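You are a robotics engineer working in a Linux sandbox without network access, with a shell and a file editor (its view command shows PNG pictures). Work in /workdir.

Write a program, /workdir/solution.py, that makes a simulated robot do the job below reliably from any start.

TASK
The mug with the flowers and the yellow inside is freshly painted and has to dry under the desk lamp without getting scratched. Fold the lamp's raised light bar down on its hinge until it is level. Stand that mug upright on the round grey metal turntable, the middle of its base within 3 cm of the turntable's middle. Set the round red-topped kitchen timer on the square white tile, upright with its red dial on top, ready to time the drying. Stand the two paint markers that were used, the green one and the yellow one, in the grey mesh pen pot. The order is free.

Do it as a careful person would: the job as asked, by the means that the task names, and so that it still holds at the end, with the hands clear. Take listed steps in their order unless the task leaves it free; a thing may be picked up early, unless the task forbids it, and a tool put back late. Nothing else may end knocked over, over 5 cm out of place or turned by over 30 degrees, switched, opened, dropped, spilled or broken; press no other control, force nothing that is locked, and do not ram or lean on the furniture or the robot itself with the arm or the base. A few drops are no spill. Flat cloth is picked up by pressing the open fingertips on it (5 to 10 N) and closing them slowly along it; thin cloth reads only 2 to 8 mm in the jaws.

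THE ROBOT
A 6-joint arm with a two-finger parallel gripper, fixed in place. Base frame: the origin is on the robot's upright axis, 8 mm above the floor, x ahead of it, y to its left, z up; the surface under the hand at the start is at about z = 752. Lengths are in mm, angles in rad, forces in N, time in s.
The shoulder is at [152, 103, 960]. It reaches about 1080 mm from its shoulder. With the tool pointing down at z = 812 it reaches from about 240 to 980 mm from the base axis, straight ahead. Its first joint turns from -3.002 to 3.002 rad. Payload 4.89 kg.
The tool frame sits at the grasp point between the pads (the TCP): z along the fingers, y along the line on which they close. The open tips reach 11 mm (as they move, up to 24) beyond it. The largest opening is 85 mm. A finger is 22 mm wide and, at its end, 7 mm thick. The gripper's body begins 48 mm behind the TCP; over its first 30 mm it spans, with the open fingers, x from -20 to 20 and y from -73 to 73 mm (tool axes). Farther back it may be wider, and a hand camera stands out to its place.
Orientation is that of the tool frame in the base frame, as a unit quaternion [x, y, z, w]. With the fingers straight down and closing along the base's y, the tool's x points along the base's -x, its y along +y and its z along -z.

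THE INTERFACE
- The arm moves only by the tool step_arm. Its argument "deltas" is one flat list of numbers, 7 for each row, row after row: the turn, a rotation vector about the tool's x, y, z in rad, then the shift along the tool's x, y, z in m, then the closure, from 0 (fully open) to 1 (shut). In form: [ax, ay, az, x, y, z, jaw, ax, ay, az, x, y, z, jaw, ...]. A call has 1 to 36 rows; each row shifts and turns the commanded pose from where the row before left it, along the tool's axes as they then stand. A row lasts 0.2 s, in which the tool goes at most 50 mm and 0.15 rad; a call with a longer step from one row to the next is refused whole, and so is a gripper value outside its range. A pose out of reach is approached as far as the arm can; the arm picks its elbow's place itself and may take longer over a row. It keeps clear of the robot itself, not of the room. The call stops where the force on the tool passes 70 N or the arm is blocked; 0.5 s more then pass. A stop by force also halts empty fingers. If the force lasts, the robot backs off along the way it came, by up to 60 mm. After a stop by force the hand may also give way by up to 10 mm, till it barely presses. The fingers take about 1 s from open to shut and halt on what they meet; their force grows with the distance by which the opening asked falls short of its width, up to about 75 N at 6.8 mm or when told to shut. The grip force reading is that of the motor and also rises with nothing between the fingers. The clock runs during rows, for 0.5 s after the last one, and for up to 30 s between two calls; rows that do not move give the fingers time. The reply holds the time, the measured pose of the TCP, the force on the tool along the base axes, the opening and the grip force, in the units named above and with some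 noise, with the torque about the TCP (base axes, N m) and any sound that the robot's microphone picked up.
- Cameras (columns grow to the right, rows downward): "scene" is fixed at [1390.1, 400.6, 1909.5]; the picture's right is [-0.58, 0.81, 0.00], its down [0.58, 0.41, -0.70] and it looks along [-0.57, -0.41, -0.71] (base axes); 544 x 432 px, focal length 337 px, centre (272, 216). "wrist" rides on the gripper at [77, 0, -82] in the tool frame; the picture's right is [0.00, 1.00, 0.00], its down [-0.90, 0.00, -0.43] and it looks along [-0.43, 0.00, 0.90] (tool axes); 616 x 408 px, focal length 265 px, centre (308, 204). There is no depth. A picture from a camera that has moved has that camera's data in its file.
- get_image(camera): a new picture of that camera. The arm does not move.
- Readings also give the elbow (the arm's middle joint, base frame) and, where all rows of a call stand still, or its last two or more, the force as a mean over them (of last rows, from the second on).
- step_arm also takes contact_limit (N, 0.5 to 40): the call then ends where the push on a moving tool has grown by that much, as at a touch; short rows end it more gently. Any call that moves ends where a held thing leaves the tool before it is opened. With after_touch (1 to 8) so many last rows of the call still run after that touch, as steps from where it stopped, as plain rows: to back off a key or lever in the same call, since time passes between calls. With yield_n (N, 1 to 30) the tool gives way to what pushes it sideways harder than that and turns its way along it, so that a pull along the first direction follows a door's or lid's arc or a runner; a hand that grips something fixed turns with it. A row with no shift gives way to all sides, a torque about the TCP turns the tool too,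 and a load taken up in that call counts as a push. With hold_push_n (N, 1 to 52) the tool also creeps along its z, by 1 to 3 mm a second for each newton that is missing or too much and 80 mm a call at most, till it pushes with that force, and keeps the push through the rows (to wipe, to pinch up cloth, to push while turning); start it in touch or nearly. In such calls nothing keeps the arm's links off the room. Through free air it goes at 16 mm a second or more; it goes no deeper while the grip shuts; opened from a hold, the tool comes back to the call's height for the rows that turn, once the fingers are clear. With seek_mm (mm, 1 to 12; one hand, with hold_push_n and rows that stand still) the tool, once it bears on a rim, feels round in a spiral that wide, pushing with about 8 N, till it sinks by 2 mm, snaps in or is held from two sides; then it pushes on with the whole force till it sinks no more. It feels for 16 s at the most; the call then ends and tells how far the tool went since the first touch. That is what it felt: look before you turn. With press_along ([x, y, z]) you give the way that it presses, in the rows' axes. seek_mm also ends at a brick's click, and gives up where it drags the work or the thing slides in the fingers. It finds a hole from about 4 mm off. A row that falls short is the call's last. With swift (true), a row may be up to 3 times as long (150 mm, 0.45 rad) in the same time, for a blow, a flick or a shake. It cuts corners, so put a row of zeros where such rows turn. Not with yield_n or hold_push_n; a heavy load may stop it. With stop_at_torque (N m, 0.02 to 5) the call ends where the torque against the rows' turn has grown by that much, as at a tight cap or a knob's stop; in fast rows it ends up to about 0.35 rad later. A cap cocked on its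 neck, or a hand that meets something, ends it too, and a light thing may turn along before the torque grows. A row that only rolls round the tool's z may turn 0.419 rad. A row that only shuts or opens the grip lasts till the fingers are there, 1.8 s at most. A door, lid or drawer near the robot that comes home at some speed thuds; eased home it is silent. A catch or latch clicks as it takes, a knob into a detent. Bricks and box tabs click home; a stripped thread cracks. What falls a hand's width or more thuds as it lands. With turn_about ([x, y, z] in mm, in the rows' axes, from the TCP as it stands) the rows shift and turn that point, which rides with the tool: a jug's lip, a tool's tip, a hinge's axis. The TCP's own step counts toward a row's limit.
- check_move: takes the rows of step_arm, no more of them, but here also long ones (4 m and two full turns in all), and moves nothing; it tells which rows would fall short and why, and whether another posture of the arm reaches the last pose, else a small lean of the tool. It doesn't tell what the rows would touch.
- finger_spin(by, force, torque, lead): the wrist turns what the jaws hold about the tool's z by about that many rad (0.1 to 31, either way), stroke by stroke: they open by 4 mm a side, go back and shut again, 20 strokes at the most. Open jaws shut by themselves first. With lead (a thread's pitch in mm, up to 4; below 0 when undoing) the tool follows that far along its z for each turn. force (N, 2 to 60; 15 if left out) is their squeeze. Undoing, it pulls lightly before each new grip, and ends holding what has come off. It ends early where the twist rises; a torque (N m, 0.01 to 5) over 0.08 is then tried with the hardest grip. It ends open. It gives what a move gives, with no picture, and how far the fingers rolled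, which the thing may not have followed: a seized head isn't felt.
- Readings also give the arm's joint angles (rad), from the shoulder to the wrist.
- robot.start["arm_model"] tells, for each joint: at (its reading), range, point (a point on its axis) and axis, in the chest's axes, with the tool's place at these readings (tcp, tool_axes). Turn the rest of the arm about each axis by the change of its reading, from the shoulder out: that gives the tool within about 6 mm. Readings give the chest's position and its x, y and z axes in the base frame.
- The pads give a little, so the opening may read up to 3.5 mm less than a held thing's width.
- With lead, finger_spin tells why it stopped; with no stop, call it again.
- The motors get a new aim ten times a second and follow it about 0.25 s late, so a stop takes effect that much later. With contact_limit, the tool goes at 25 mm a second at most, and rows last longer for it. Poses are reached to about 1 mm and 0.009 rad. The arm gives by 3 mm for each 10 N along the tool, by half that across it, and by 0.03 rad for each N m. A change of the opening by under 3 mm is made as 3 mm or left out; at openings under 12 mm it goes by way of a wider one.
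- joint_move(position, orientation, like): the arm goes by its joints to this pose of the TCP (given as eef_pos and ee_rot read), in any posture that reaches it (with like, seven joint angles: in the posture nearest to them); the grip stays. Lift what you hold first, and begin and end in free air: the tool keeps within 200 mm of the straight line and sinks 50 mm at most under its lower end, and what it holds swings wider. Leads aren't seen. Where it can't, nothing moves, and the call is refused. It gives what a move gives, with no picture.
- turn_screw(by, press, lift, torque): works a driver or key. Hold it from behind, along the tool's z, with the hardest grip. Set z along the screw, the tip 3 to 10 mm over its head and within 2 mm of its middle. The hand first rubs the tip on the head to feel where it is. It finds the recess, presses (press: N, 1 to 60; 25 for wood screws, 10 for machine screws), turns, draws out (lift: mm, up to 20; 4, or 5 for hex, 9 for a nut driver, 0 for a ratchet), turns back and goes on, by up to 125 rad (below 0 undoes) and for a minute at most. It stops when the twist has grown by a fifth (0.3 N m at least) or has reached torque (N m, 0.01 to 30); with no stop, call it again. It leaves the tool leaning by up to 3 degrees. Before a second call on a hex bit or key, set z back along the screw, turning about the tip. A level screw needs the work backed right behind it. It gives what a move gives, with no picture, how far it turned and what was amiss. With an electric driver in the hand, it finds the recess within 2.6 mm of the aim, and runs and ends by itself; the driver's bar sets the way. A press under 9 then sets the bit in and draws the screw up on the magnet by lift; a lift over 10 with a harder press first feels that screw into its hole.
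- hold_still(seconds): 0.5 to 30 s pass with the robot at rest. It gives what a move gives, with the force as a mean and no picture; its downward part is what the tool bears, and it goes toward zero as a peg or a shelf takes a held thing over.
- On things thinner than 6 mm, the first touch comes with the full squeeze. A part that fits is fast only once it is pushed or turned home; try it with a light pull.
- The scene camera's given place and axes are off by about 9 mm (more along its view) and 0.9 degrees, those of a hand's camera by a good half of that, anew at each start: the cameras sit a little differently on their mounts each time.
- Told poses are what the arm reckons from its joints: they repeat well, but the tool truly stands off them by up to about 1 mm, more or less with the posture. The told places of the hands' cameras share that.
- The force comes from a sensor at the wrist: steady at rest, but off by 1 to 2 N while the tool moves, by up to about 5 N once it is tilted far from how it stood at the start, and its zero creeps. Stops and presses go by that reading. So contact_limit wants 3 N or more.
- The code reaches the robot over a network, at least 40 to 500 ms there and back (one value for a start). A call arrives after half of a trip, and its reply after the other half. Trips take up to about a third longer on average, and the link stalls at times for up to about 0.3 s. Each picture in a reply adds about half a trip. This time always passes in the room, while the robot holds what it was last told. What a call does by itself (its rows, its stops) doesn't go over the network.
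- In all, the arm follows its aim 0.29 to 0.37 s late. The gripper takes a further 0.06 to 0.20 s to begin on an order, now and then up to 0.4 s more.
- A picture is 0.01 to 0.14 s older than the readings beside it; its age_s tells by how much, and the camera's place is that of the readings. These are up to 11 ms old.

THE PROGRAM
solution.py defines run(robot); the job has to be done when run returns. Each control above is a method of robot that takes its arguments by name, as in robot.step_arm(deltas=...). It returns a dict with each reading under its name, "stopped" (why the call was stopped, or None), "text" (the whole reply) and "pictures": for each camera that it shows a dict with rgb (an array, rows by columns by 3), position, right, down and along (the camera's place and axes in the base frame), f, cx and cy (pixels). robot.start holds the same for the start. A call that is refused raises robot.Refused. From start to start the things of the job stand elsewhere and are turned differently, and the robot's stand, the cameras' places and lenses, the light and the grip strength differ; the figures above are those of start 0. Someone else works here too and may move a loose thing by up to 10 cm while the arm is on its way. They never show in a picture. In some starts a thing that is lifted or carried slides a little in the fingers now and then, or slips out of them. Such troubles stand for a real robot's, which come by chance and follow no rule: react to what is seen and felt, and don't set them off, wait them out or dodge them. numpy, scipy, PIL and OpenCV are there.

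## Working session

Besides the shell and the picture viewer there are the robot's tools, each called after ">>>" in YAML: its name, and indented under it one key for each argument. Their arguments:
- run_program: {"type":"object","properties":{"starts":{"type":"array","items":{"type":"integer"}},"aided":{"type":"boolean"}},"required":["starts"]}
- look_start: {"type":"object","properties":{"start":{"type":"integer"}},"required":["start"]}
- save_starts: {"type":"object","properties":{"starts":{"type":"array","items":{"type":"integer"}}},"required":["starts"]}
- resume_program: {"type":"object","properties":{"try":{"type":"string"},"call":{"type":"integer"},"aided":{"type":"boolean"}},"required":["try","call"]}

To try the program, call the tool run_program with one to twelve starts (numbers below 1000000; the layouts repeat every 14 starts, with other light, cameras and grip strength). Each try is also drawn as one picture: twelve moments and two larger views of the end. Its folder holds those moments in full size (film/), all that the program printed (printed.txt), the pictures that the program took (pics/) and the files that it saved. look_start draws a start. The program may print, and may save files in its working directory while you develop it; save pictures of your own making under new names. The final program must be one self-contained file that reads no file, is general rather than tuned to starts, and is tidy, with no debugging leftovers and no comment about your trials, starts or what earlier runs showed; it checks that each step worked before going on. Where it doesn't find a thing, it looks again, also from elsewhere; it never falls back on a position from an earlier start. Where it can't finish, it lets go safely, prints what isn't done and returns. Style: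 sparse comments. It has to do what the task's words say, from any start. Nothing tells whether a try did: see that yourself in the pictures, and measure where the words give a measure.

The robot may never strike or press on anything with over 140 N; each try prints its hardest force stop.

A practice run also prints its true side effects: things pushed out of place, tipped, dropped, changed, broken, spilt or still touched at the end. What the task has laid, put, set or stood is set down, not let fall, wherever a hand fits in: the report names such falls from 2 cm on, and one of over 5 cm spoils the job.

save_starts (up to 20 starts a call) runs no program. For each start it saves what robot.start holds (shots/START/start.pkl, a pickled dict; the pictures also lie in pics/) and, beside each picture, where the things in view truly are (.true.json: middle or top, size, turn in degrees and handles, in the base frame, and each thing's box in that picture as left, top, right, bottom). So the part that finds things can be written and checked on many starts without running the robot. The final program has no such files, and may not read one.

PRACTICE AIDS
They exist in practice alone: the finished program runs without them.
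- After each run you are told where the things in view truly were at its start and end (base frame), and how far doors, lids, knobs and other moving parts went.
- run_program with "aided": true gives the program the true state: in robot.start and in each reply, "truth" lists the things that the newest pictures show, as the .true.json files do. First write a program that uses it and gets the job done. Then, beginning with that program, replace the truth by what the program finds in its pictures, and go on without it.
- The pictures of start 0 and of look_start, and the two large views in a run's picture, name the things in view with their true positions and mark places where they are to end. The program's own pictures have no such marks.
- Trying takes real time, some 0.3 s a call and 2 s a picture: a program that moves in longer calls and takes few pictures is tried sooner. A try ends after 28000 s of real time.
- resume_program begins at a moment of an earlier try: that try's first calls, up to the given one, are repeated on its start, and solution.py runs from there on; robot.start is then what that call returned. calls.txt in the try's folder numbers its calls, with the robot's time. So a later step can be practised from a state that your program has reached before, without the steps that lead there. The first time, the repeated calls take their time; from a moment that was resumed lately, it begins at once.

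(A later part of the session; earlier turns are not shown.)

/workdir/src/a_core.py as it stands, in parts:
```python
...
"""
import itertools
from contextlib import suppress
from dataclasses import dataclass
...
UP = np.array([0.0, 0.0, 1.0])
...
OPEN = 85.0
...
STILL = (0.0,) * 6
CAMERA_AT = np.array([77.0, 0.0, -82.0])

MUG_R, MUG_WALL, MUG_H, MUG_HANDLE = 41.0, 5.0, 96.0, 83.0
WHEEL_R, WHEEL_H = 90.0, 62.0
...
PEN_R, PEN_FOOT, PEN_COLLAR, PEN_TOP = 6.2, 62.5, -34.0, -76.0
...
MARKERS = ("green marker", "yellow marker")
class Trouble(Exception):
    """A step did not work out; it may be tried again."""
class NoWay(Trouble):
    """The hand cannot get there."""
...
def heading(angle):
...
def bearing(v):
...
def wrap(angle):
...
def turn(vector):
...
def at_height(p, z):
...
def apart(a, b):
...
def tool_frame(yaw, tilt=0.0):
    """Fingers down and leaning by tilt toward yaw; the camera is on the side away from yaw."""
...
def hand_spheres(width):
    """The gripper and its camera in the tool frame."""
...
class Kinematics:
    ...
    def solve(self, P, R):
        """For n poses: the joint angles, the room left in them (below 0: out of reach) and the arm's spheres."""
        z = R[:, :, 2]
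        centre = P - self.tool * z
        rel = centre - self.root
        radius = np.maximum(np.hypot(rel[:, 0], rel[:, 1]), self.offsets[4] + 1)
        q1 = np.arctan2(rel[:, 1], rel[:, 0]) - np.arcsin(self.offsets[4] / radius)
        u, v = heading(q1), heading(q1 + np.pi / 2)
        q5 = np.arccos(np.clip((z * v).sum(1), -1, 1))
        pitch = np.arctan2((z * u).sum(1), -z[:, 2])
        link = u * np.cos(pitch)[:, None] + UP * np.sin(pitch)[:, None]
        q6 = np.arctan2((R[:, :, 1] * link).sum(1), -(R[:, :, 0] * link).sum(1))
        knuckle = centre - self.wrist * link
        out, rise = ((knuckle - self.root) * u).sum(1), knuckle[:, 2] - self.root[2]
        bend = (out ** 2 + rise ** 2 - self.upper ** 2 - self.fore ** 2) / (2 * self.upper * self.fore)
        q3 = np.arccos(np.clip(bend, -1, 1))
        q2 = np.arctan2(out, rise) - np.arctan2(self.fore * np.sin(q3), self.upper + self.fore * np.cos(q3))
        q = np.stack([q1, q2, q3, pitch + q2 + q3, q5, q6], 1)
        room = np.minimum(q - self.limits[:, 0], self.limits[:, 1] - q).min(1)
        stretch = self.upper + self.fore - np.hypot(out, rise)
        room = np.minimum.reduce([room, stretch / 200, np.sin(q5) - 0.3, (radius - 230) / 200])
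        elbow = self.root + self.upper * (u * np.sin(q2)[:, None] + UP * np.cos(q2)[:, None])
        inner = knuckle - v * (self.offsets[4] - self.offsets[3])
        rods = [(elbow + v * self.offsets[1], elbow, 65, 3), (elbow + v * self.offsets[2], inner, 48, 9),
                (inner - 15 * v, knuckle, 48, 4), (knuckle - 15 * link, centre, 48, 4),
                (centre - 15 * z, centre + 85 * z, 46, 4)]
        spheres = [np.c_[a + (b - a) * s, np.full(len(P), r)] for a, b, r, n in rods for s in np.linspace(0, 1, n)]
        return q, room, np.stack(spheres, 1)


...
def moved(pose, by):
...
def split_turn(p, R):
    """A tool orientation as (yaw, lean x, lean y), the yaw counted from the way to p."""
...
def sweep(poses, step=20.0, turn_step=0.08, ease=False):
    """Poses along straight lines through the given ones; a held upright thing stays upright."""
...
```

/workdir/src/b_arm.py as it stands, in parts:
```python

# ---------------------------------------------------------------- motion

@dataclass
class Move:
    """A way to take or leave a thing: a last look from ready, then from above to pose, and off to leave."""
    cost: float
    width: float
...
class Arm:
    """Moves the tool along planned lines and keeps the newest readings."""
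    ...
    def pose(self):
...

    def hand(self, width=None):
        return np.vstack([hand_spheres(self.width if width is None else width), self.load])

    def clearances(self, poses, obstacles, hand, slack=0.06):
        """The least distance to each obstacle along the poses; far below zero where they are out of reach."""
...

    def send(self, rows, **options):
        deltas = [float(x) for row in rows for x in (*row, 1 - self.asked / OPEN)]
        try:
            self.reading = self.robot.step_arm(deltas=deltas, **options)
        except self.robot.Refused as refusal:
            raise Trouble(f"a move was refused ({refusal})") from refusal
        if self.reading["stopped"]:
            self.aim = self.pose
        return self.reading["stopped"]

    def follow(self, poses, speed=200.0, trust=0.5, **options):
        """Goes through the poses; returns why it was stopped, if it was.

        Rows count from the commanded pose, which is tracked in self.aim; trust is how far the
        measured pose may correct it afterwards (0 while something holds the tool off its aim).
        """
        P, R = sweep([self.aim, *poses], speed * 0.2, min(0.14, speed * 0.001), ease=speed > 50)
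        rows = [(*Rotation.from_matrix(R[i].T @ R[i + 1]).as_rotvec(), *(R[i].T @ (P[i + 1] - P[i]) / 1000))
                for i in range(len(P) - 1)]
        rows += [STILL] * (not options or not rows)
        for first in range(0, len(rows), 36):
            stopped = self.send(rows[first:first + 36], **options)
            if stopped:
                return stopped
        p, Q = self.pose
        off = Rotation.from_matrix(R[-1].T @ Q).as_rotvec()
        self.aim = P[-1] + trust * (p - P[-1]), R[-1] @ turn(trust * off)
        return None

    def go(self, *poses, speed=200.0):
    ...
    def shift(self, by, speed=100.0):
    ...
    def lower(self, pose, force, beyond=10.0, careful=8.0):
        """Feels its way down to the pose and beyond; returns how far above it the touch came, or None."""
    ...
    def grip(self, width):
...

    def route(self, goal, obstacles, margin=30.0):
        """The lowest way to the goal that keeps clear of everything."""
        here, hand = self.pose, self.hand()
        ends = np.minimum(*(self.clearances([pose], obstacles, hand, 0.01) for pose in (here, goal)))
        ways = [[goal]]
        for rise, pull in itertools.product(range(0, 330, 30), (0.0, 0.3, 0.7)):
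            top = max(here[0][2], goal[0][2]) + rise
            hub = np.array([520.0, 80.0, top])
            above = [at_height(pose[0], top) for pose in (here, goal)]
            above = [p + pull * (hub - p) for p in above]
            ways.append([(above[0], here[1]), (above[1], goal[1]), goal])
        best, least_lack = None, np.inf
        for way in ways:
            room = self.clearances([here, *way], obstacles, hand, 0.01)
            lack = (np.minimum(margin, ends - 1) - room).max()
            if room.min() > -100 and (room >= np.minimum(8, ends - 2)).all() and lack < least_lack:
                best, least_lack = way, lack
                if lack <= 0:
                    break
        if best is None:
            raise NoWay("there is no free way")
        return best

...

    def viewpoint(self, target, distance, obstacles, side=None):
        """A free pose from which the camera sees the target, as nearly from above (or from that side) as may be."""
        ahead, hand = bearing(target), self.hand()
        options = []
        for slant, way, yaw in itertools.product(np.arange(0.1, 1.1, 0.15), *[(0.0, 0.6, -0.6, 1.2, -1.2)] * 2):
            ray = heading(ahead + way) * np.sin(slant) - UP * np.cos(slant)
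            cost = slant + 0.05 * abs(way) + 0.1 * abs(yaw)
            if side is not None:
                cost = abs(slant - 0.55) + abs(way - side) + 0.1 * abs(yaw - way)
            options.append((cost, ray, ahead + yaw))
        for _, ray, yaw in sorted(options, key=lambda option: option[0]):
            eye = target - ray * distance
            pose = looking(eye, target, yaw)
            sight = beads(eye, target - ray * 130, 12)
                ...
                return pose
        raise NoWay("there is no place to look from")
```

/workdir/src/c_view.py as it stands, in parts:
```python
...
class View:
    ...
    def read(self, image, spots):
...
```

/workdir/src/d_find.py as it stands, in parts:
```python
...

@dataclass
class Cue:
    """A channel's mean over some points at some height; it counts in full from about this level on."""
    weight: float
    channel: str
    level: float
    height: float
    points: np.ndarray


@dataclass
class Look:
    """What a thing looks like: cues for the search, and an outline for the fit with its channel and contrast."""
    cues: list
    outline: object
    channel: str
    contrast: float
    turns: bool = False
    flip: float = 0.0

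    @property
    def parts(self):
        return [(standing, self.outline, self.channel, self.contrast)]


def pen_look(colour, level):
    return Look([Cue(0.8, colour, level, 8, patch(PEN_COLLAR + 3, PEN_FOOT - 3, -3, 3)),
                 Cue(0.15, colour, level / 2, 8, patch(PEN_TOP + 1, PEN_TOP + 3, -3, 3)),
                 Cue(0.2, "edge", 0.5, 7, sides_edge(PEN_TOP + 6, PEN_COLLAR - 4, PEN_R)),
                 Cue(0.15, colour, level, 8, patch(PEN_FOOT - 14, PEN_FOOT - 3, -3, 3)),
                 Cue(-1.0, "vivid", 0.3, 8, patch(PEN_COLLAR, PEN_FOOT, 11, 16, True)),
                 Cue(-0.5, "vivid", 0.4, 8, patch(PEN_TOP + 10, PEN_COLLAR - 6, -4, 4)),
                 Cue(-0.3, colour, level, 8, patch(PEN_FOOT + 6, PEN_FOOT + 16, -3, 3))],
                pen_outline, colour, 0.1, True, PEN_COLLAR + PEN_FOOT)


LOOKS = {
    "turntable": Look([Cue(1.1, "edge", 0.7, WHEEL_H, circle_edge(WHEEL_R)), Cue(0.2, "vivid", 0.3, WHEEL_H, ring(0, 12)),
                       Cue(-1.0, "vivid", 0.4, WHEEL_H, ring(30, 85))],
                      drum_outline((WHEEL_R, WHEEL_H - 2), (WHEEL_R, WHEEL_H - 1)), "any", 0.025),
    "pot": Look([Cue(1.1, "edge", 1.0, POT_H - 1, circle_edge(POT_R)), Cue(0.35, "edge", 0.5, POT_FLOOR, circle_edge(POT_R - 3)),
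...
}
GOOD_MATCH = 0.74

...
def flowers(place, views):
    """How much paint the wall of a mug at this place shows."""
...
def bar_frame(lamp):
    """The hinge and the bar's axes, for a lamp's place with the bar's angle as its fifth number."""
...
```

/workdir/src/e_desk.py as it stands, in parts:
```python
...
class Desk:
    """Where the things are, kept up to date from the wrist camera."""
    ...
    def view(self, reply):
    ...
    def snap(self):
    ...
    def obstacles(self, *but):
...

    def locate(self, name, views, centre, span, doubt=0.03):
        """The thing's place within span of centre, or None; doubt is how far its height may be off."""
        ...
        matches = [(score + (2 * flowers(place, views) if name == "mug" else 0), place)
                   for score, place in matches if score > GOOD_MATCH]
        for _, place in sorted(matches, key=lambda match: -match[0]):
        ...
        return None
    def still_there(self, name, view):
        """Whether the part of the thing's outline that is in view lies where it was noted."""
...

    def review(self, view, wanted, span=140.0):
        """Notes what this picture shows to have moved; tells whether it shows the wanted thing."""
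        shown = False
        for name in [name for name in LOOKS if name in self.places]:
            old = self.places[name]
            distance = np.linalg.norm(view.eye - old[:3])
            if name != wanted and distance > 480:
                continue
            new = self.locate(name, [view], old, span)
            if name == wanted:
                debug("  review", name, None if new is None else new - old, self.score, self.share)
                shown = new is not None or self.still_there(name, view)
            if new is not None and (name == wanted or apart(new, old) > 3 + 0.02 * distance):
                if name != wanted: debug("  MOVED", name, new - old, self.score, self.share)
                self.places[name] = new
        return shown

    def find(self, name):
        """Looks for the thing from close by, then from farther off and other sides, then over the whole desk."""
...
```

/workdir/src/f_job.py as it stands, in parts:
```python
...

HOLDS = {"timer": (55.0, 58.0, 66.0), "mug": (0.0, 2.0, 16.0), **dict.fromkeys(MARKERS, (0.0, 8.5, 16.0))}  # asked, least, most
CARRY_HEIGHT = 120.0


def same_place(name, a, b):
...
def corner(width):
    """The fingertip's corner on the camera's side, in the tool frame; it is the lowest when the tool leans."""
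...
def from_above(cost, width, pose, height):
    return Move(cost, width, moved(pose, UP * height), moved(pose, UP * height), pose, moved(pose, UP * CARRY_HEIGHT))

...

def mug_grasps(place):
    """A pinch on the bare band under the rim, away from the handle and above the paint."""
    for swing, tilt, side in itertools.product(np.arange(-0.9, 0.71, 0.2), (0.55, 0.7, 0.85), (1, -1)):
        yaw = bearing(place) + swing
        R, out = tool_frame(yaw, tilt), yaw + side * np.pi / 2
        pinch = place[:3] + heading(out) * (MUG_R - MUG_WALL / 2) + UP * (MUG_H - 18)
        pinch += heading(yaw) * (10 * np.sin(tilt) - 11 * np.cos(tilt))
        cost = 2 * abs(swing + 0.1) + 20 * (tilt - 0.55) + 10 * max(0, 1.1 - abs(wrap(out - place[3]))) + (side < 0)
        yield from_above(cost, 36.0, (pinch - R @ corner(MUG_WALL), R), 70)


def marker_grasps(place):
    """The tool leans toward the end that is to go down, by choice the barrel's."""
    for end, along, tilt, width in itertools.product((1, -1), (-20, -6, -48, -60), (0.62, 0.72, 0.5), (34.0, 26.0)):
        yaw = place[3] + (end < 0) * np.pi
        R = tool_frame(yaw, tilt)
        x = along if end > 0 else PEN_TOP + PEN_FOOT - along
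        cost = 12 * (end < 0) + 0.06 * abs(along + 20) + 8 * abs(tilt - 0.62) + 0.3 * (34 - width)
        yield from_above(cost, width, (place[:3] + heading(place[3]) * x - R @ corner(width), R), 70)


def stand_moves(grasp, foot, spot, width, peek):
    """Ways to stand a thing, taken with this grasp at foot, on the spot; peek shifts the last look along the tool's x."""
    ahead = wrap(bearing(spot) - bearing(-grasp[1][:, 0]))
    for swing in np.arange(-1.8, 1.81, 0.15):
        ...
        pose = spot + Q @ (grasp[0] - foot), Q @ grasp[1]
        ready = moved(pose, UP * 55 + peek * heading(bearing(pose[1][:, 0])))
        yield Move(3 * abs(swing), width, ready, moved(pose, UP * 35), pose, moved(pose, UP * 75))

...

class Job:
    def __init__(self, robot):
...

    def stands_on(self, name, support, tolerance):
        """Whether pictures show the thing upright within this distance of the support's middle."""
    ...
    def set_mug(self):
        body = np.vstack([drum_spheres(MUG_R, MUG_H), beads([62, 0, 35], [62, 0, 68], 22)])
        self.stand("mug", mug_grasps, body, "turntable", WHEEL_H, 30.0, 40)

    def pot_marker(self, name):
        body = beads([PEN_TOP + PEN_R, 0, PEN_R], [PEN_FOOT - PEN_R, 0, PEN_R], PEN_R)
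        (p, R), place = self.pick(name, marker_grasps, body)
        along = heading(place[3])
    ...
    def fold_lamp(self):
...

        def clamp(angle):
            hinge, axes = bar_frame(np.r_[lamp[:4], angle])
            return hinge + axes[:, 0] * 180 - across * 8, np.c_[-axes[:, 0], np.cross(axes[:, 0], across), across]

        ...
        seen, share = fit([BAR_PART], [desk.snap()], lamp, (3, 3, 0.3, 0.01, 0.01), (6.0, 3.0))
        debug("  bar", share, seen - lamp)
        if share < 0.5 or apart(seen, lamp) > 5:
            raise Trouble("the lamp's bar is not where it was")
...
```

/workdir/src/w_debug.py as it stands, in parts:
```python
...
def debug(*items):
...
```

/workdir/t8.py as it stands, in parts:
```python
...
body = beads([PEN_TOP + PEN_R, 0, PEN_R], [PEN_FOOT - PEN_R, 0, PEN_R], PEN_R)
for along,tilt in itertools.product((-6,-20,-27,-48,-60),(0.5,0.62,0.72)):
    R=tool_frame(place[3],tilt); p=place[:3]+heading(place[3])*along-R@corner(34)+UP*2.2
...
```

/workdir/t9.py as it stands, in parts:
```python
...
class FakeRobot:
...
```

View /workdir/tmp/a.png

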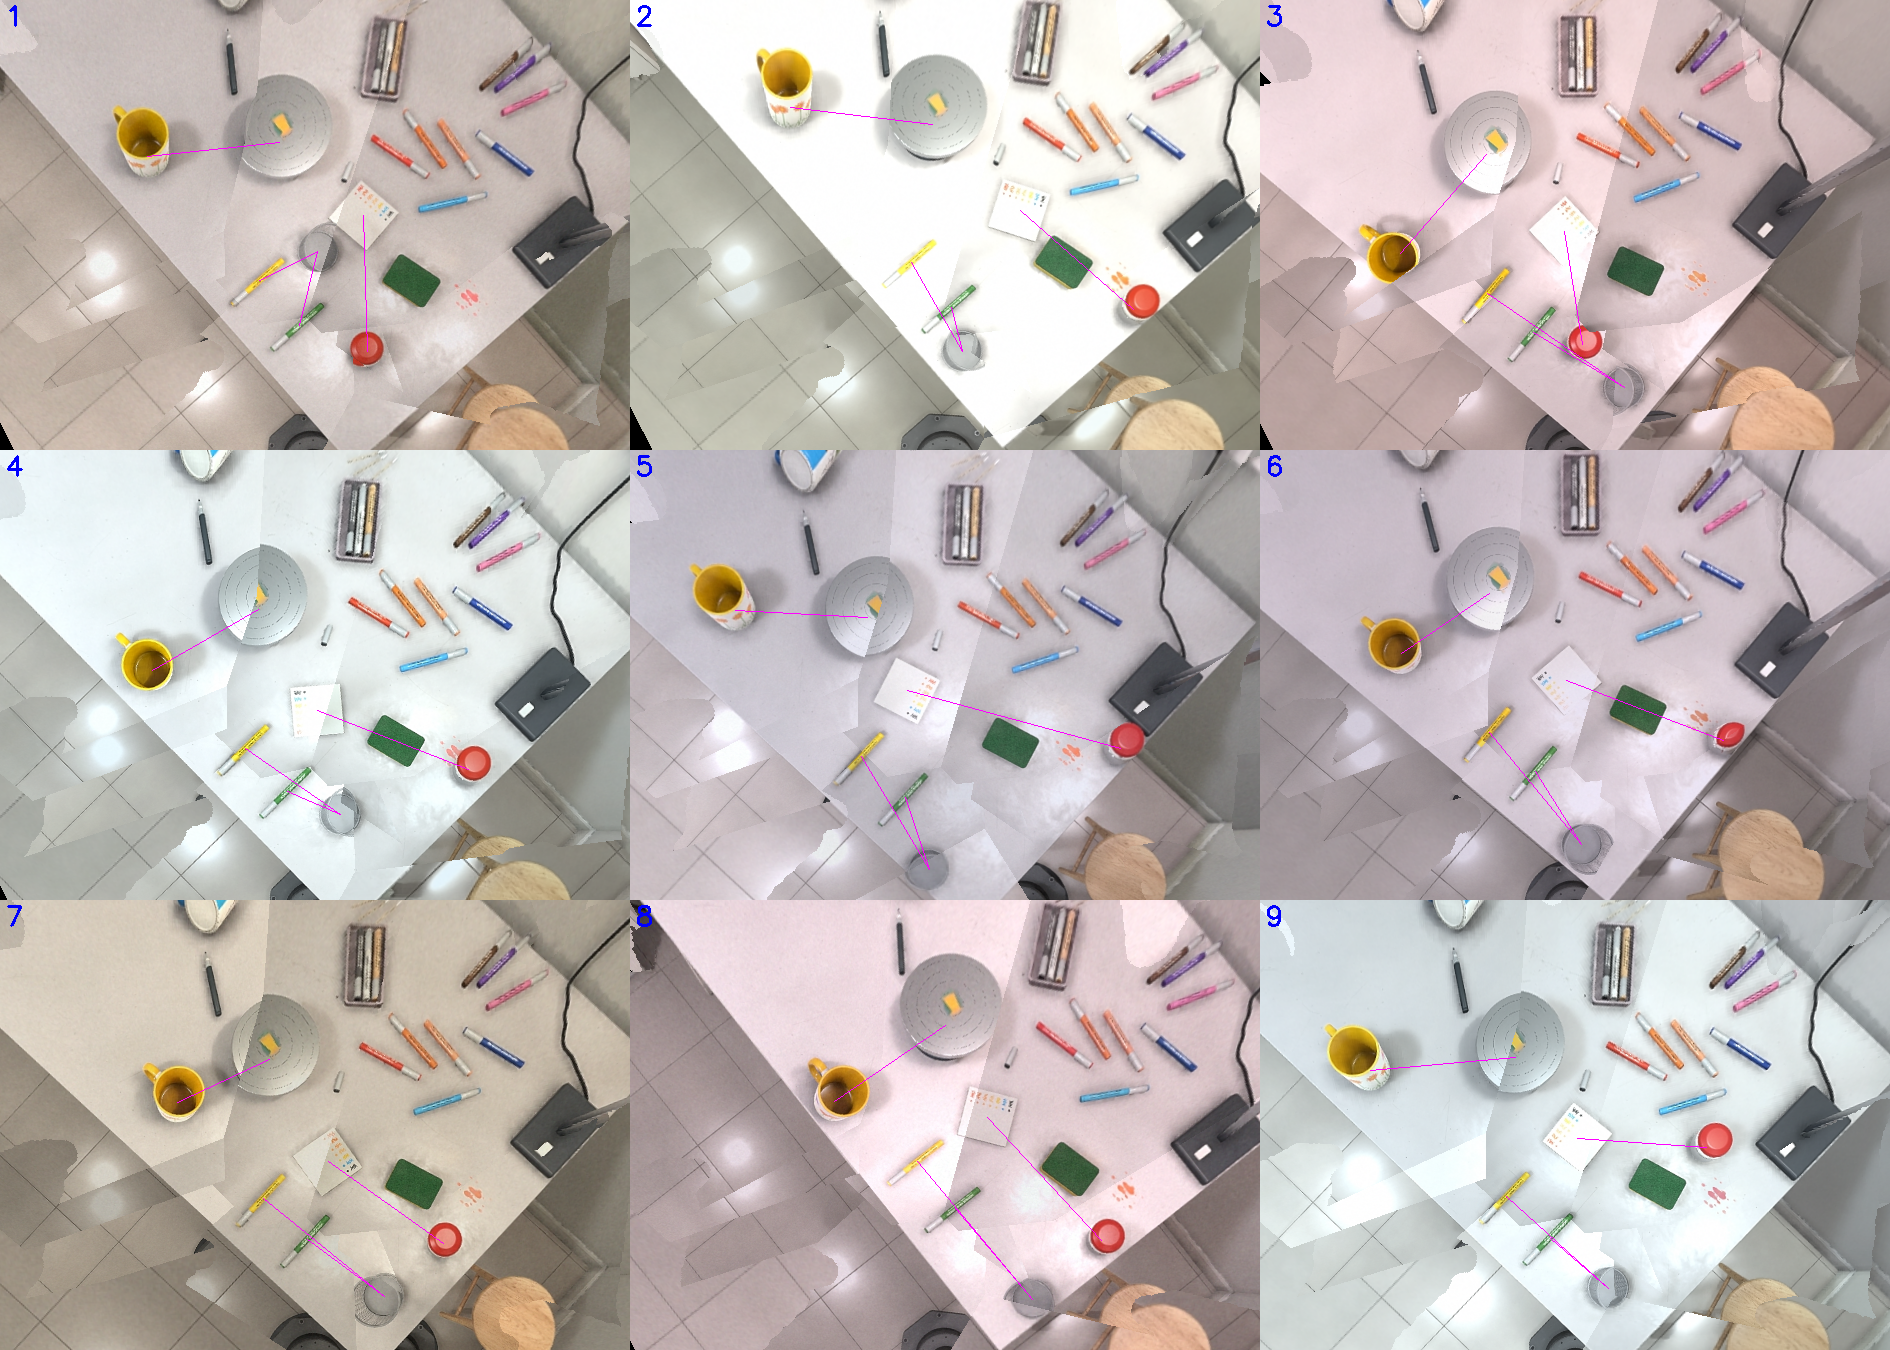

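View /workdir/tmp/b.png

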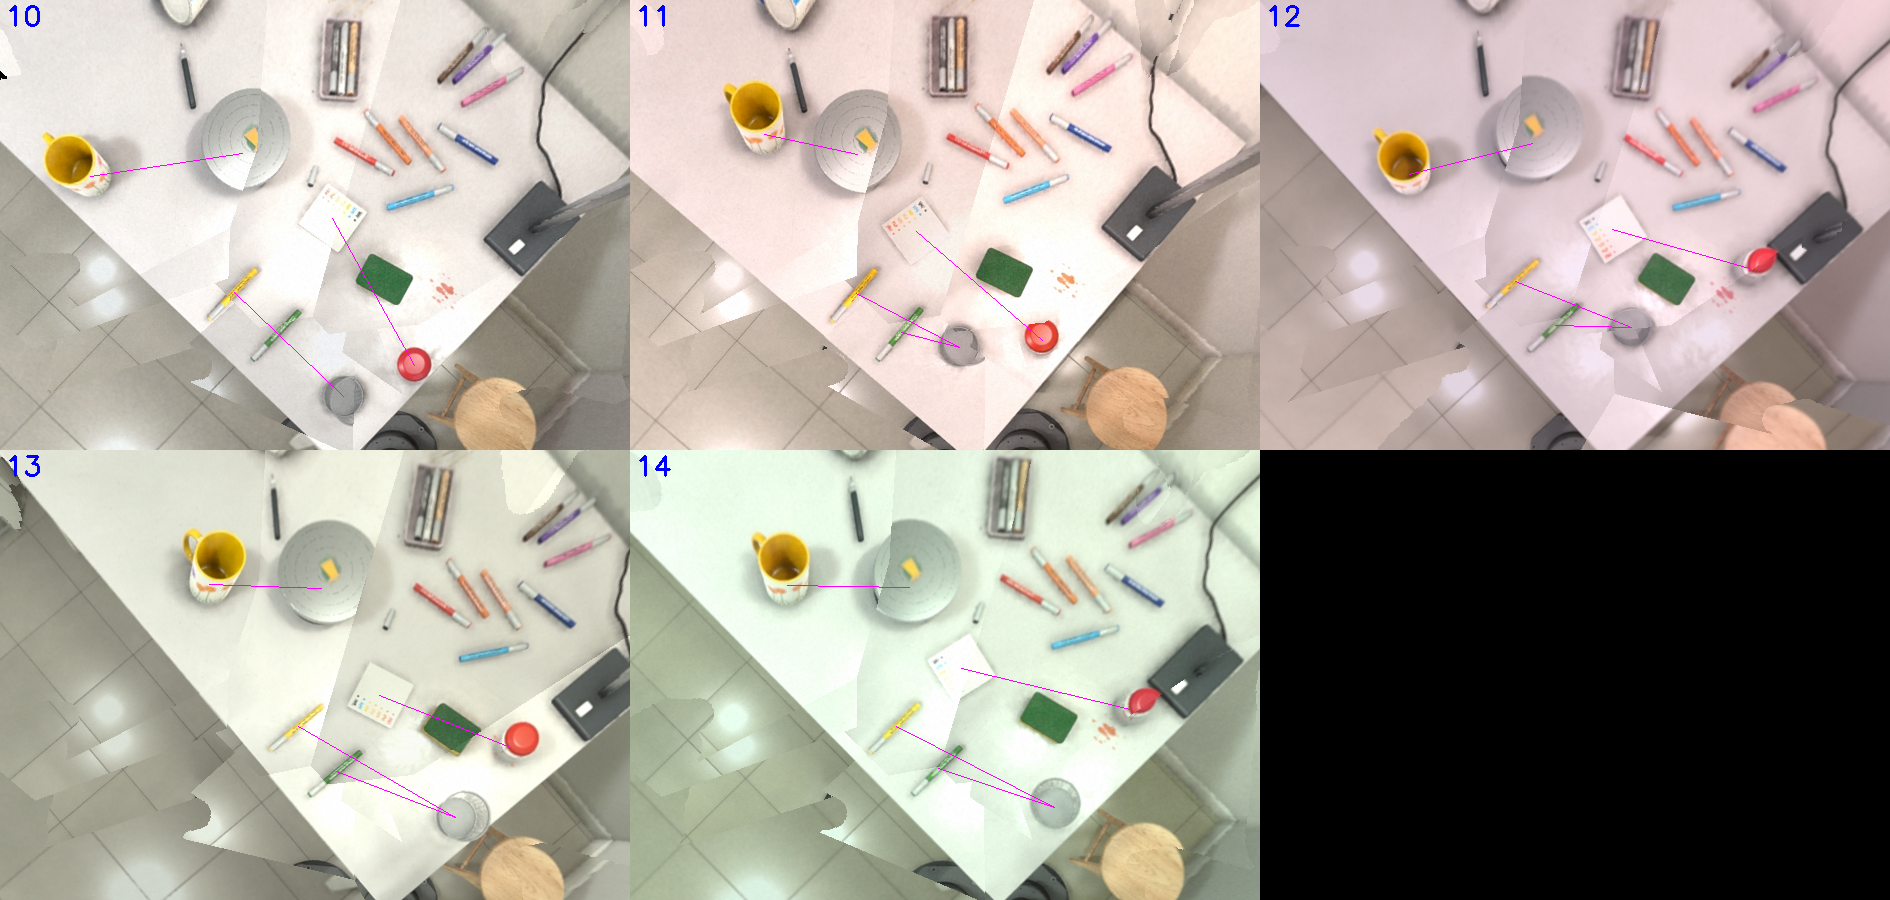

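```bash
cd /workdir && cp -r src tmp/src_v1 && python3 - <<'E'
import re
def sub(f,a,b):
    s=open(f).read(); assert s.count(a)==1,(f,a,s.count(a)); open(f,'w').write(s.replace(a,b))
f='src/a_core.py'
sub(f,"import itertools\n","import heapq\nimport itertools\n")
sub(f,"room = np.minimum.reduce([room, stretch / 200, np.sin(q5) - 0.3, (radius - 230) / 200])",
      "room = np.minimum.reduce([room, stretch / 200, TIGHTEST_ELBOW - q3, np.sin(q5) - 0.3, (radius - 230) / 200])")
sub(f,"CAMERA_AT = np.array([77.0, 0.0, -82.0])\n","CAMERA_AT = np.array([77.0, 0.0, -82.0])\nTIGHTEST_ELBOW = 2.7\n")
open(f,'a').write('''

def rows_along(P, R):
    """The steps (turn, shift in m) from each pose to the next, in the tool's axes."""
    return [(*Rotation.from_matrix(R[i].T @ R[i + 1]).as_rotvec(), *(R[i].T @ (P[i + 1] - P[i]) / 1000))
            for i in range(len(P) - 1)]
''')
f='src/b_arm.py'
s=open(f).read()
a=s.index("    def send(self"); b=s.index("    def follow(")
s=s[:a]+'''    def call(self, control, rows, **options):
        try:
            return control(deltas=[float(x) for row in rows for x in (*row, 1 - self.asked / OPEN)], **options)
        except self.robot.Refused as refusal:
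            raise NoWay(f"a move was refused ({refusal})") from refusal

    def reaches(self, poses):
        """Whether the robot itself finds the poses in reach and clear of its own body."""
        rows = rows_along(*sweep([self.aim, *poses], 150.0, 0.45))
        return not rows or "fall short" not in self.call(self.robot.check_move, rows[:36])["text"]

    def send(self, rows, **options):
        self.reading = self.call(self.robot.step_arm, rows, **options)
        if self.reading["stopped"]:
            self.aim = self.pose
        return self.reading["stopped"]

'''+s[b:]
s=s.replace('''        rows = [(*Rotation.from_matrix(R[i].T @ R[i + 1]).as_rotvec(), *(R[i].T @ (P[i + 1] - P[i]) / 1000))
                for i in range(len(P) - 1)]
        rows += [STILL]''','''        rows = rows_along(P, R)
        rows += [STILL]''')
a=s.index("    def route(self"); b=s.index("    def viewpoint(")
s=s[:a]+'''    def ways(self, goal):
        """Ways to the goal, the lowest first; a load stays low for as long as it can."""
        p, R = self.pose
        if len(self.load) and goal[0][2] > p[2] + 15:
            for share in np.arange(0.9, 0.0, -0.1):
                foot = p + share * (at_height(goal[0], p[2]) - p)
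                yield [(foot, R), (at_height(foot, min(goal[0][2], p[2] + 100)), R), goal]
        yield [goal]
        for rise, pull in itertools.product((0, 15, *range(30, 330, 30)), (0.0, 0.3, 0.7)):
            top = max(p[2], goal[0][2]) + rise
            a, b = (at_height(end + pull * (HUB - end), top) for end in (p, goal[0]))
            yield [(a, R), (b, goal[1]), goal]

    def free_ways(self, goal, obstacles):
        """The ways that keep well clear of everything, then the tighter ones."""
        here, hand, tight = self.pose, self.hand(), []
        margin = 18.0 if len(self.load) else 30.0
        ends = np.minimum(*(self.clearances([pose], obstacles, hand, 0.01) for pose in (here, goal)))
        for way in self.ways(goal):
            room = self.clearances([here, *way], obstacles, hand, 0.01)
            lack = (np.minimum(margin, ends - 1) - room).max()
            if room.min() > -100 and lack <= 0:
                yield way
            elif room.min() > -100 and (room >= np.minimum(8, ends - 2)).all():
                tight.append((lack, way))
        yield from (way for _, way in sorted(tight, key=lambda item: item[0]))

    def travel(self, goal, obstacles, then=()):
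        """Goes to the goal by a free way, from whose end the poses in then can be reached."""
        for way in itertools.islice(self.free_ways(goal, obstacles), 6):
            if self.reaches([*way, *then]):
                return self.go(*way, speed=130.0 if len(self.load) else 230.0)
        raise NoWay("there is no free way")

    def ranked(self, moves, obstacles, enough):
        """The moves that leave the hand room, best first: clearance, up to enough, is traded against cost."""
        queue = sorted((move.cost - enough, i, False, move) for i, move in enumerate(moves))
        while queue:
            _, i, measured, move = heapq.heappop(queue)
            if measured:
                yield move
                continue
            room = min(self.clearances([move.ready, move.above, move.pose], obstacles, self.hand(move.width)).min(),
                       self.clearances([move.pose, move.leave], obstacles, hand_spheres(move.width)).min(), enough)
            if room > 1.5:
                heapq.heappush(queue, (move.cost - room, i, True, move))

    def begin(self, moves, obstacles):
        """Goes to where the first of the moves that can be made begins, and returns that move."""
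        for move in itertools.islice(moves, 8):
            if not len(self.load) and self.asked != move.width:
                self.grip(move.width)
            with suppress(NoWay):
                self.travel(move.ready, obstacles, [move.above, move.pose, move.leave])
                return move
        raise NoWay("there is no room for the hand")

'''+s[b:]
s=s.replace('''# ---------------------------------------------------------------- motion

''','''# ---------------------------------------------------------------- motion

HUB = np.array([520.0, 80.0, 0.0])  # the arm is at ease above this spot


''')
open(f,'w').write(s)
E
cat > t11.py <<'E'
from t9 import *
arm=Arm(FakeRobot(0)); zt=752.
place=np.array([750,200,zt,0.6]); d=Desk(FakeRobot(0),arm); d.table=zt; d.places={'mug':place}
for tilt in (0.25,0.4,0.55,0.7):
  for depth in (24,30,38,45):
    best=[]
    for w in (32,26):
      row=[]
      for fwd in (-8,-4,0,4,8):
        out=place[3]+0.7; yaw=out-np.pi/2; R=tool_frame(yaw,tilt)
        pinch = place[:3] + heading(out) * (MUG_R - MUG_WALL / 2) + UP * (MUG_H - depth)
        pinch += heading(yaw) * (fwd+depth*0.5 * np.tan(tilt) - 11 / np.cos(tilt))
        m=from_above(0,w,(pinch - R @ corner(MUG_WALL), R),70)
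        row.append(arm.clearances([m.ready,m.pose],d.obstacles('table'),arm.hand(m.width)).min())
      best.append(np.round(row,1))
    print(tilt,depth,*best)
E
OMP_NUM_THREADS=1 python3 t11.py; sed -i 's/(-6,-20,-27,-48,-60),(0.5,0.62,0.72)/(-34,-46,-58),(0.2,0.35,0.5,0.62,0.72)/' t8.py; OMP_NUM_THREADS=1 python3 t8.py
```

```text
0.25 24 [ 5.7  8.2 10.5  9.5  7.1] [3.6 5.9 7.9 6.9 4.7]
0.25 30 [4.9 7.6 9.9 9.1 6.6] [2.8 5.3 7.4 6.5 4.2]
0.25 38 [0.6 3.1 5.9 8.5 5.9] [-0.6  1.6  4.1  6.   3.6]
0.25 45 [-1.6  1.6  4.4  7.2  5.3] [-3.   0.2  2.8  5.3  3. ]
0.4 24 [3.5 6.3 8.8 9.6 7.2] [1.6 4.1 6.4 6.9 4.7]
0.4 30 [2.6 5.  6.4 8.4 6.3] [0.7 3.4 5.3 6.3 3.9]
0.4 38 [-3.2 -1.   2.   5.1  5.2] [-3.9 -2.4  0.4  3.3  2.8]
0.4 45 [-4.7 -2.9  0.2  3.3  4.1] [-5.7 -4.1 -1.3  1.7  1.8]
0.55 24 [1.1 4.1 6.6 8.  7.5] [-0.7  2.1  4.7  6.8  5. ]
0.55 30 [0.3 1.1 1.7 3.6 6. ] [-1.3  0.7  1.   2.4  3.9]
0.55 38 [-6.9 -5.2 -1.6  0.7  3.3] [-7.3 -6.4 -2.9 -0.4  1.9]
0.55 45 [-8.5 -6.8 -3.2 -1.6  1.1] [-8.  -7.8 -4.4 -2.6 -0.2]
0.7 24 [-1.3  0.9  2.9  3.   4.1] [-2.6 -0.5  1.8  2.5  3.2]
0.7 30 [-3.2 -3.1 -3.1 -1.7  1.2] [-3.6 -3.5 -3.5 -2.7 -0.2]
0.7 38 [-7.8 -7.5 -6.3 -4.4 -1.2] [-6.9 -8.5 -6.7 -5.5 -2.2]
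0.7 45 [-8.5 -9.  -8.6 -6.  -3.7] [-9.5 -9.1 -8.6 -7.  -4. ]
-34 0.2 [-7.   6.5 -7. ] 51 [-0.13  0.08 -0.99]
-34 0.35 [-2.1  6.5 -2.1] 53 [-0.13  0.08 -0.99]
-34 0.5 [3.6 6.5 3.6] 53 [-0.13  0.08 -0.99]
-34 0.62 [4.7 6.5 4.7] 55 [-0.13  0.08 -0.99]
-34 0.72 [4.8 6.5 4.8] 57 [-0.13  0.08 -0.99]
-46 0.2 [2.  6.5 2. ] 52 [-0.13  0.08 -0.99]
-46 0.35 [6.9 6.5 6.9] 53 [-0.13  0.08 -0.99]
-46 0.5 [8.3 6.5 8.3] 53 [-0.13  0.08 -0.99]
-46 0.62 [9.3 6.5 9.3] 56 [-0.13  0.08 -0.99]
-46 0.72 [10.2  6.5 10.2] 58 [-0.13  0.08 -0.99]
-58 0.2 [8.5 6.5 8.5] 52 [-0.13  0.08 -0.99]
-58 0.35 [11.   6.5 11. ] 53 [-0.13  0.08 -0.99]
-58 0.5 [13.4  6.5 13.4] 55 [-0.13  0.08 -0.99]
-58 0.62 [15.4  6.5 15.4] 56 [-0.13  0.08 -0.99]
-58 0.72 [17.   6.5 17. ] 59 [-0.13  0.08 -0.99]
```

```bash
cd /workdir && python3 - <<'E'
def sub(f,a,b):
    s=open(f).read(); assert s.count(a)==1,(f,a,s.count(a)); open(f,'w').write(s.replace(a,b))
def between(f,a,b,new):
    s=open(f).read(); i=s.index(a); j=s.index(b,i); open(f,'w').write(s[:i]+new+s[j:])
f='src/e_desk.py'
sub(f,"def locate(self, name, views, centre, span, doubt=0.03):","def locate(self, name, views, centre, span, doubt=0.03, needed=GOOD_MATCH):")
sub(f,"for score, place in matches if score > GOOD_MATCH]","for score, place in matches if score > needed]")
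between(f,"    def review(","    def find(",'''    def review(self, view, wanted, span=140.0):
        """Notes what this picture shows to have moved; tells whether it shows the wanted thing."""
        for name, old in self.places.items():
            distance = np.linalg.norm(view.eye - old[:3])
            if name != wanted and distance < 480 and not self.still_there(name, view):
                new = self.locate(name, [view], old, span, needed=SURE_MATCH)
                if new is not None and apart(new, old) > 3 + 0.02 * distance:
                    debug("  MOVED", name, new - old, self.score, self.share)
                    self.places[name] = new
        new = self.locate(wanted, [view], self.places[wanted], span)
        debug("  review", wanted, None if new is None else new - self.places[wanted], self.score, self.share)
        if new is None:
            return self.still_there(wanted, view)
        self.places[wanted] = new
        return True

''')
sub('src/d_find.py',"GOOD_MATCH = 0.74","GOOD_MATCH, SURE_MATCH = 0.74, 0.9")
f='src/f_job.py'
sub(f,'''HOLDS = {"timer": (55.0, 58.0, 66.0), "mug": (0.0, 2.0, 16.0), **dict.fromkeys(MARKERS, (0.0, 8.5, 16.0))}  # asked, least, most
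CARRY_HEIGHT = 120.0
''','''# The opening to ask for, and the least and the most that it reads with the thing in the fingers.
HOLDS = {"timer": (55.0, 58.0, 66.0), "mug": (0.0, 3.0, 14.0), **dict.fromkeys(MARKERS, (0.0, 10.0, 16.0))}
LIFT = 30.0
''')
sub(f,"pose, moved(pose, UP * CARRY_HEIGHT))","pose, moved(pose, UP * LIFT))")
between(f,"def mug_grasps(","def stand_moves(",'''def mug_grasps(place):
    """A pinch on the rim that spares the paint: deep on the bare wall beside the handle, else above the flowers."""
    for side, off, tilt, depth in itertools.product((1, -1), np.arange(0.7, np.pi, 0.2), (0.3, 0.42, 0.55, 0.7, 0.85), (36, 30, 24, 18)):
        out = place[3] + side * off
        yaw = out - side * np.pi / 2
        swing = wrap(yaw - bearing(place))
        if abs(swing) < 1.3 and (off < 0.8 or depth < 20):
            R = tool_frame(yaw, tilt)
            pinch = place[:3] + heading(out) * (MUG_R - MUG_WALL / 2) + UP * (MUG_H - depth)
            pinch += heading(yaw) * (4 + depth / 2 * np.tan(tilt) - 11 / np.cos(tilt))
            yield from_above(abs(swing) + tilt + 0.3 * (36 - depth), 33.0, (pinch - R @ corner(MUG_WALL), R), depth + 45)


def marker_grasps(place):
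    """A grip near one end; the tool leans toward the end that is to go down, by choice not the cap's."""
    for end, inset, tilt, width in itertools.product((1, -1), (28, 18, 40), (0.62, 0.72, 0.48, 0.33, 0.2), (34.0, 26.0)):
        if inset < 14 + 42 * tilt:  # else the hand would meet the pot's rim
            R = tool_frame(place[3] + (end < 0) * np.pi, tilt)
            spot = place[:3] + heading(place[3]) * (PEN_TOP + inset if end > 0 else PEN_FOOT - inset)
            cost = 7 * (end < 0) + 0.12 * abs(inset - 28) + 8 * abs(tilt - 0.62) + 0.2 * (34 - width)
            yield from_above(cost, width, (spot - R @ corner(width), R), 70)


''')
sub(f,'''        ready = moved(pose, UP * 55 + peek * heading(bearing(pose[1][:, 0])))
        yield Move(3 * abs(swing), width, ready, moved(pose, UP * 35), pose, moved(pose, UP * 75))''',
'''        above = moved(pose, UP * LIFT)
        ready = moved(above, peek * heading(bearing(pose[1][:, 0])))
        yield Move(abs(swing) + 2 * abs(ahead + swing), width, ready, above, pose, moved(pose, UP * 75))''')
between(f,"class Job:","    def stands_on(",'''@dataclass
class Hold:
    """What the fingers hold and how wide they read, the grasp and the opening that took it, and where it stood."""
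    name: str
    width: float
    grasp: tuple
    opening: float
    place: np.ndarray


class Job:
    def __init__(self, robot):
        self.arm = Arm(robot)
        self.desk = Desk(robot, self.arm)
        self.hold = None

    def check_hold(self):
        _, least, most = HOLDS[self.hold.name]
        if not least < self.arm.width < most or abs(self.arm.width - self.hold.width) > 2.5:
            raise Trouble(f"the {self.hold.name} is not firmly in the fingers")

    def approach(self, name, moves, but, enough):
        """Goes to where the best move begins, until a last picture from there shows that nothing has moved."""
        arm, desk = self.arm, self.desk
        for _ in range(6):
            before = dict(desk.places)
            move = arm.begin(arm.ranked(moves(before[name]), desk.obstacles(*but), enough), desk.obstacles())
            debug("  move", name, move.cost, move.width, move.pose[0], np.degrees(split_turn(*move.pose)),
                  arm.clearances([move.ready, move.above, move.pose], desk.obstacles(*but), arm.hand(move.width)).min())
            if self.hold:
                self.check_hold()
            if not desk.review(desk.snap(), name):
                desk.find(name)
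            elif all(same_place(other, before[other], desk.places[other]) for other in before):
                desk.places[name] = before[name]
                return move
        raise Trouble(f"the {name} does not stay where it is")

    def pick(self, name, grasps, body):
        """Takes the thing and lifts it; body are its spheres in its own frame. Returns the grasp and where it stood."""
        arm, desk = self.arm, self.desk
        desk.find(name)
        move = self.approach(name, grasps, ("table",) if name == "mug" else ("table", name), {"mug": 6, "timer": 25}.get(name, 12))
        place = desk.places[name]
        if name in MARKERS:
            touch = arm.lower(move.pose, 4.0, beyond=9.0)
            debug("  touch", touch)
            if touch is None or touch > 6:
                raise Trouble(f"the fingertips did not come down beside the {name}")
            place = place + [0, 0, touch, 0]
            arm.shift(UP * 2.2)
        elif arm.lower(move.pose, 4.0, beyond=0.0) is not None:
            raise Trouble(f"the fingers met something on the way to the {name}")
        arm.grip(HOLDS[name][0])
        debug("  gripped", name, arm.width, arm.reading["grasp_force"], arm.reading["t"])
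        p, R = grasp = arm.pose
        self.hold = Hold(name, arm.width, grasp, move.width, place)
        del desk.places[name]
        self.check_hold()
        arm.load = np.c_[(body[:, :3] @ turn(UP * place[3]).T + place[:3] - p) @ R, body[:, 3]]
        arm.shift(UP * LIFT, speed=70.0)
        self.check_hold()
        return grasp, place

    def put(self, support, moves, enough, force):
        """Sets the held thing down by touch, lets go and draws the hand off; returns the pose of the release."""
        arm = self.arm
        for _ in range(2):
            move = self.approach(support, moves, ("table",) if support == "pot" else ("table", support), enough)
            arm.go(move.above, speed=100.0)
            self.check_hold()
            touch = arm.lower(move.pose, force, beyond=14.0, careful=18.0)
            debug("  put touch", touch, arm.width, arm.reading["contact_force"])
            self.check_hold()
            if touch is not None and touch < 25:
                release = arm.pose
                self.let_go(move.width)
                arm.go(moved(move.leave, UP * touch), speed=70.0)
                return release
            arm.go(move.above, speed=70.0)
        raise Trouble(f"the {self.hold.name} did not come to stand on the {support}")

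    def let_go(self, width):
        self.arm.grip(width)
        self.hold, self.arm.load = None, np.zeros((0, 4))

    def recover(self):
        """After a failed step: puts back what is still held, opens the hand and lifts it clear."""
        arm, desk, hold = self.arm, self.desk, self.hold
        if hold:
            with suppress(Trouble):
                if arm.bears and apart(arm.pose[0], hold.grasp[0]) > 10:
                    arm.shift(UP * 15)
                    arm.travel(moved(hold.grasp, UP * (LIFT + 20)), desk.obstacles())
                if arm.bears:
                    arm.lower(hold.grasp, 4.0, careful=18.0)
            with suppress(Trouble):
                if arm.bears:
                    arm.lower((at_height(arm.pose[0], desk.table), arm.aim[1]), 4.0)
            self.let_go(hold.opening)
            desk.places[hold.name] = hold.place + [*(arm.pose[0] - hold.grasp[0])[:2], 0, 0]
        arm.shift(UP * np.clip(desk.table + 250 - arm.pose[0][2], 0, 100), speed=70.0)

    def stand(self, name, grasps, body, support, height, width, peek):
        self.desk.find(support)
        grasp, place = self.pick(name, grasps, body)
        release = self.put(support, lambda spot: stand_moves(grasp, place[:3], spot[:3] + UP * height, width, peek), 25, 4.5)
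        Q = release[1] @ grasp[1].T
        self.desk.places[name] = np.r_[release[0] + Q @ (place[:3] - grasp[0]), place[3] + bearing(Q[:, 0])]

''')
sub(f,'''        (p, R), place = self.pick(name, marker_grasps, body)''','''        self.desk.find("pot")
        (p, R), place = self.pick(name, marker_grasps, body)''')
sub(f,'''"turntable", WHEEL_H, 30.0, 40)''','''"turntable", WHEEL_H, 33.0, 40)''')
sub(f,'''        def clamp(angle):
            hinge, axes = bar_frame(np.r_[lamp[:4], angle])
''','''        def clamp(angle, place=lamp):
            hinge, axes = bar_frame(np.r_[place[:4], angle])
''')
sub(f,'''        debug("  bar", share, seen - lamp)
        if share < 0.5 or apart(seen, lamp) > 5:''','''        off = (clamp(seen[4], seen)[0] - arc[0][0]) @ arc[0][1]
        debug("  bar", share, off)
        if share < 0.5 or abs(off[1]) > 5 or abs(off[2]) > 25:''')
sub('src/b_arm.py','''    def hand(self, width=None):''','''    @property
    def bears(self):
        """Whether something keeps the fingers apart."""
        return self.width > self.asked + 1.5

    def hand(self, width=None):''')
E
grep -n "def recover" -A 22 src/f_job.py
```

```text
161:    def recover(self):
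162-        """After a failed step: puts back what is still held, opens the hand and lifts it clear."""
163-        arm, desk, hold = self.arm, self.desk, self.hold
164-        if hold:
165-            with suppress(Trouble):
166-                if arm.bears and apart(arm.pose[0], hold.grasp[0]) > 10:
167-                    arm.shift(UP * 15)
168-                    arm.travel(moved(hold.grasp, UP * (LIFT + 20)), desk.obstacles())
169-                if arm.bears:
170-                    arm.lower(hold.grasp, 4.0, careful=18.0)
171-            with suppress(Trouble):
172-                if arm.bears:
173-                    arm.lower((at_height(arm.pose[0], desk.table), arm.aim[1]), 4.0)
174-            self.let_go(hold.opening)
175-            desk.places[hold.name] = hold.place + [*(arm.pose[0] - hold.grasp[0])[:2], 0, 0]
176-        arm.shift(UP * np.clip(desk.table + 250 - arm.pose[0][2], 0, 100), speed=70.0)
177-
178-    def stand(self, name, grasps, body, support, height, width, peek):
179-        self.desk.find(support)
180-        grasp, place = self.pick(name, grasps, body)
181-        release = self.put(support, lambda spot: stand_moves(grasp, place[:3], spot[:3] + UP * height, width, peek), 25, 4.5)
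182-        Q = release[1] @ grasp[1].T
183-        self.desk.places[name] = np.r_[release[0] + Q @ (place[:3] - grasp[0]), place[3] + bearing(Q[:, 0])]
```

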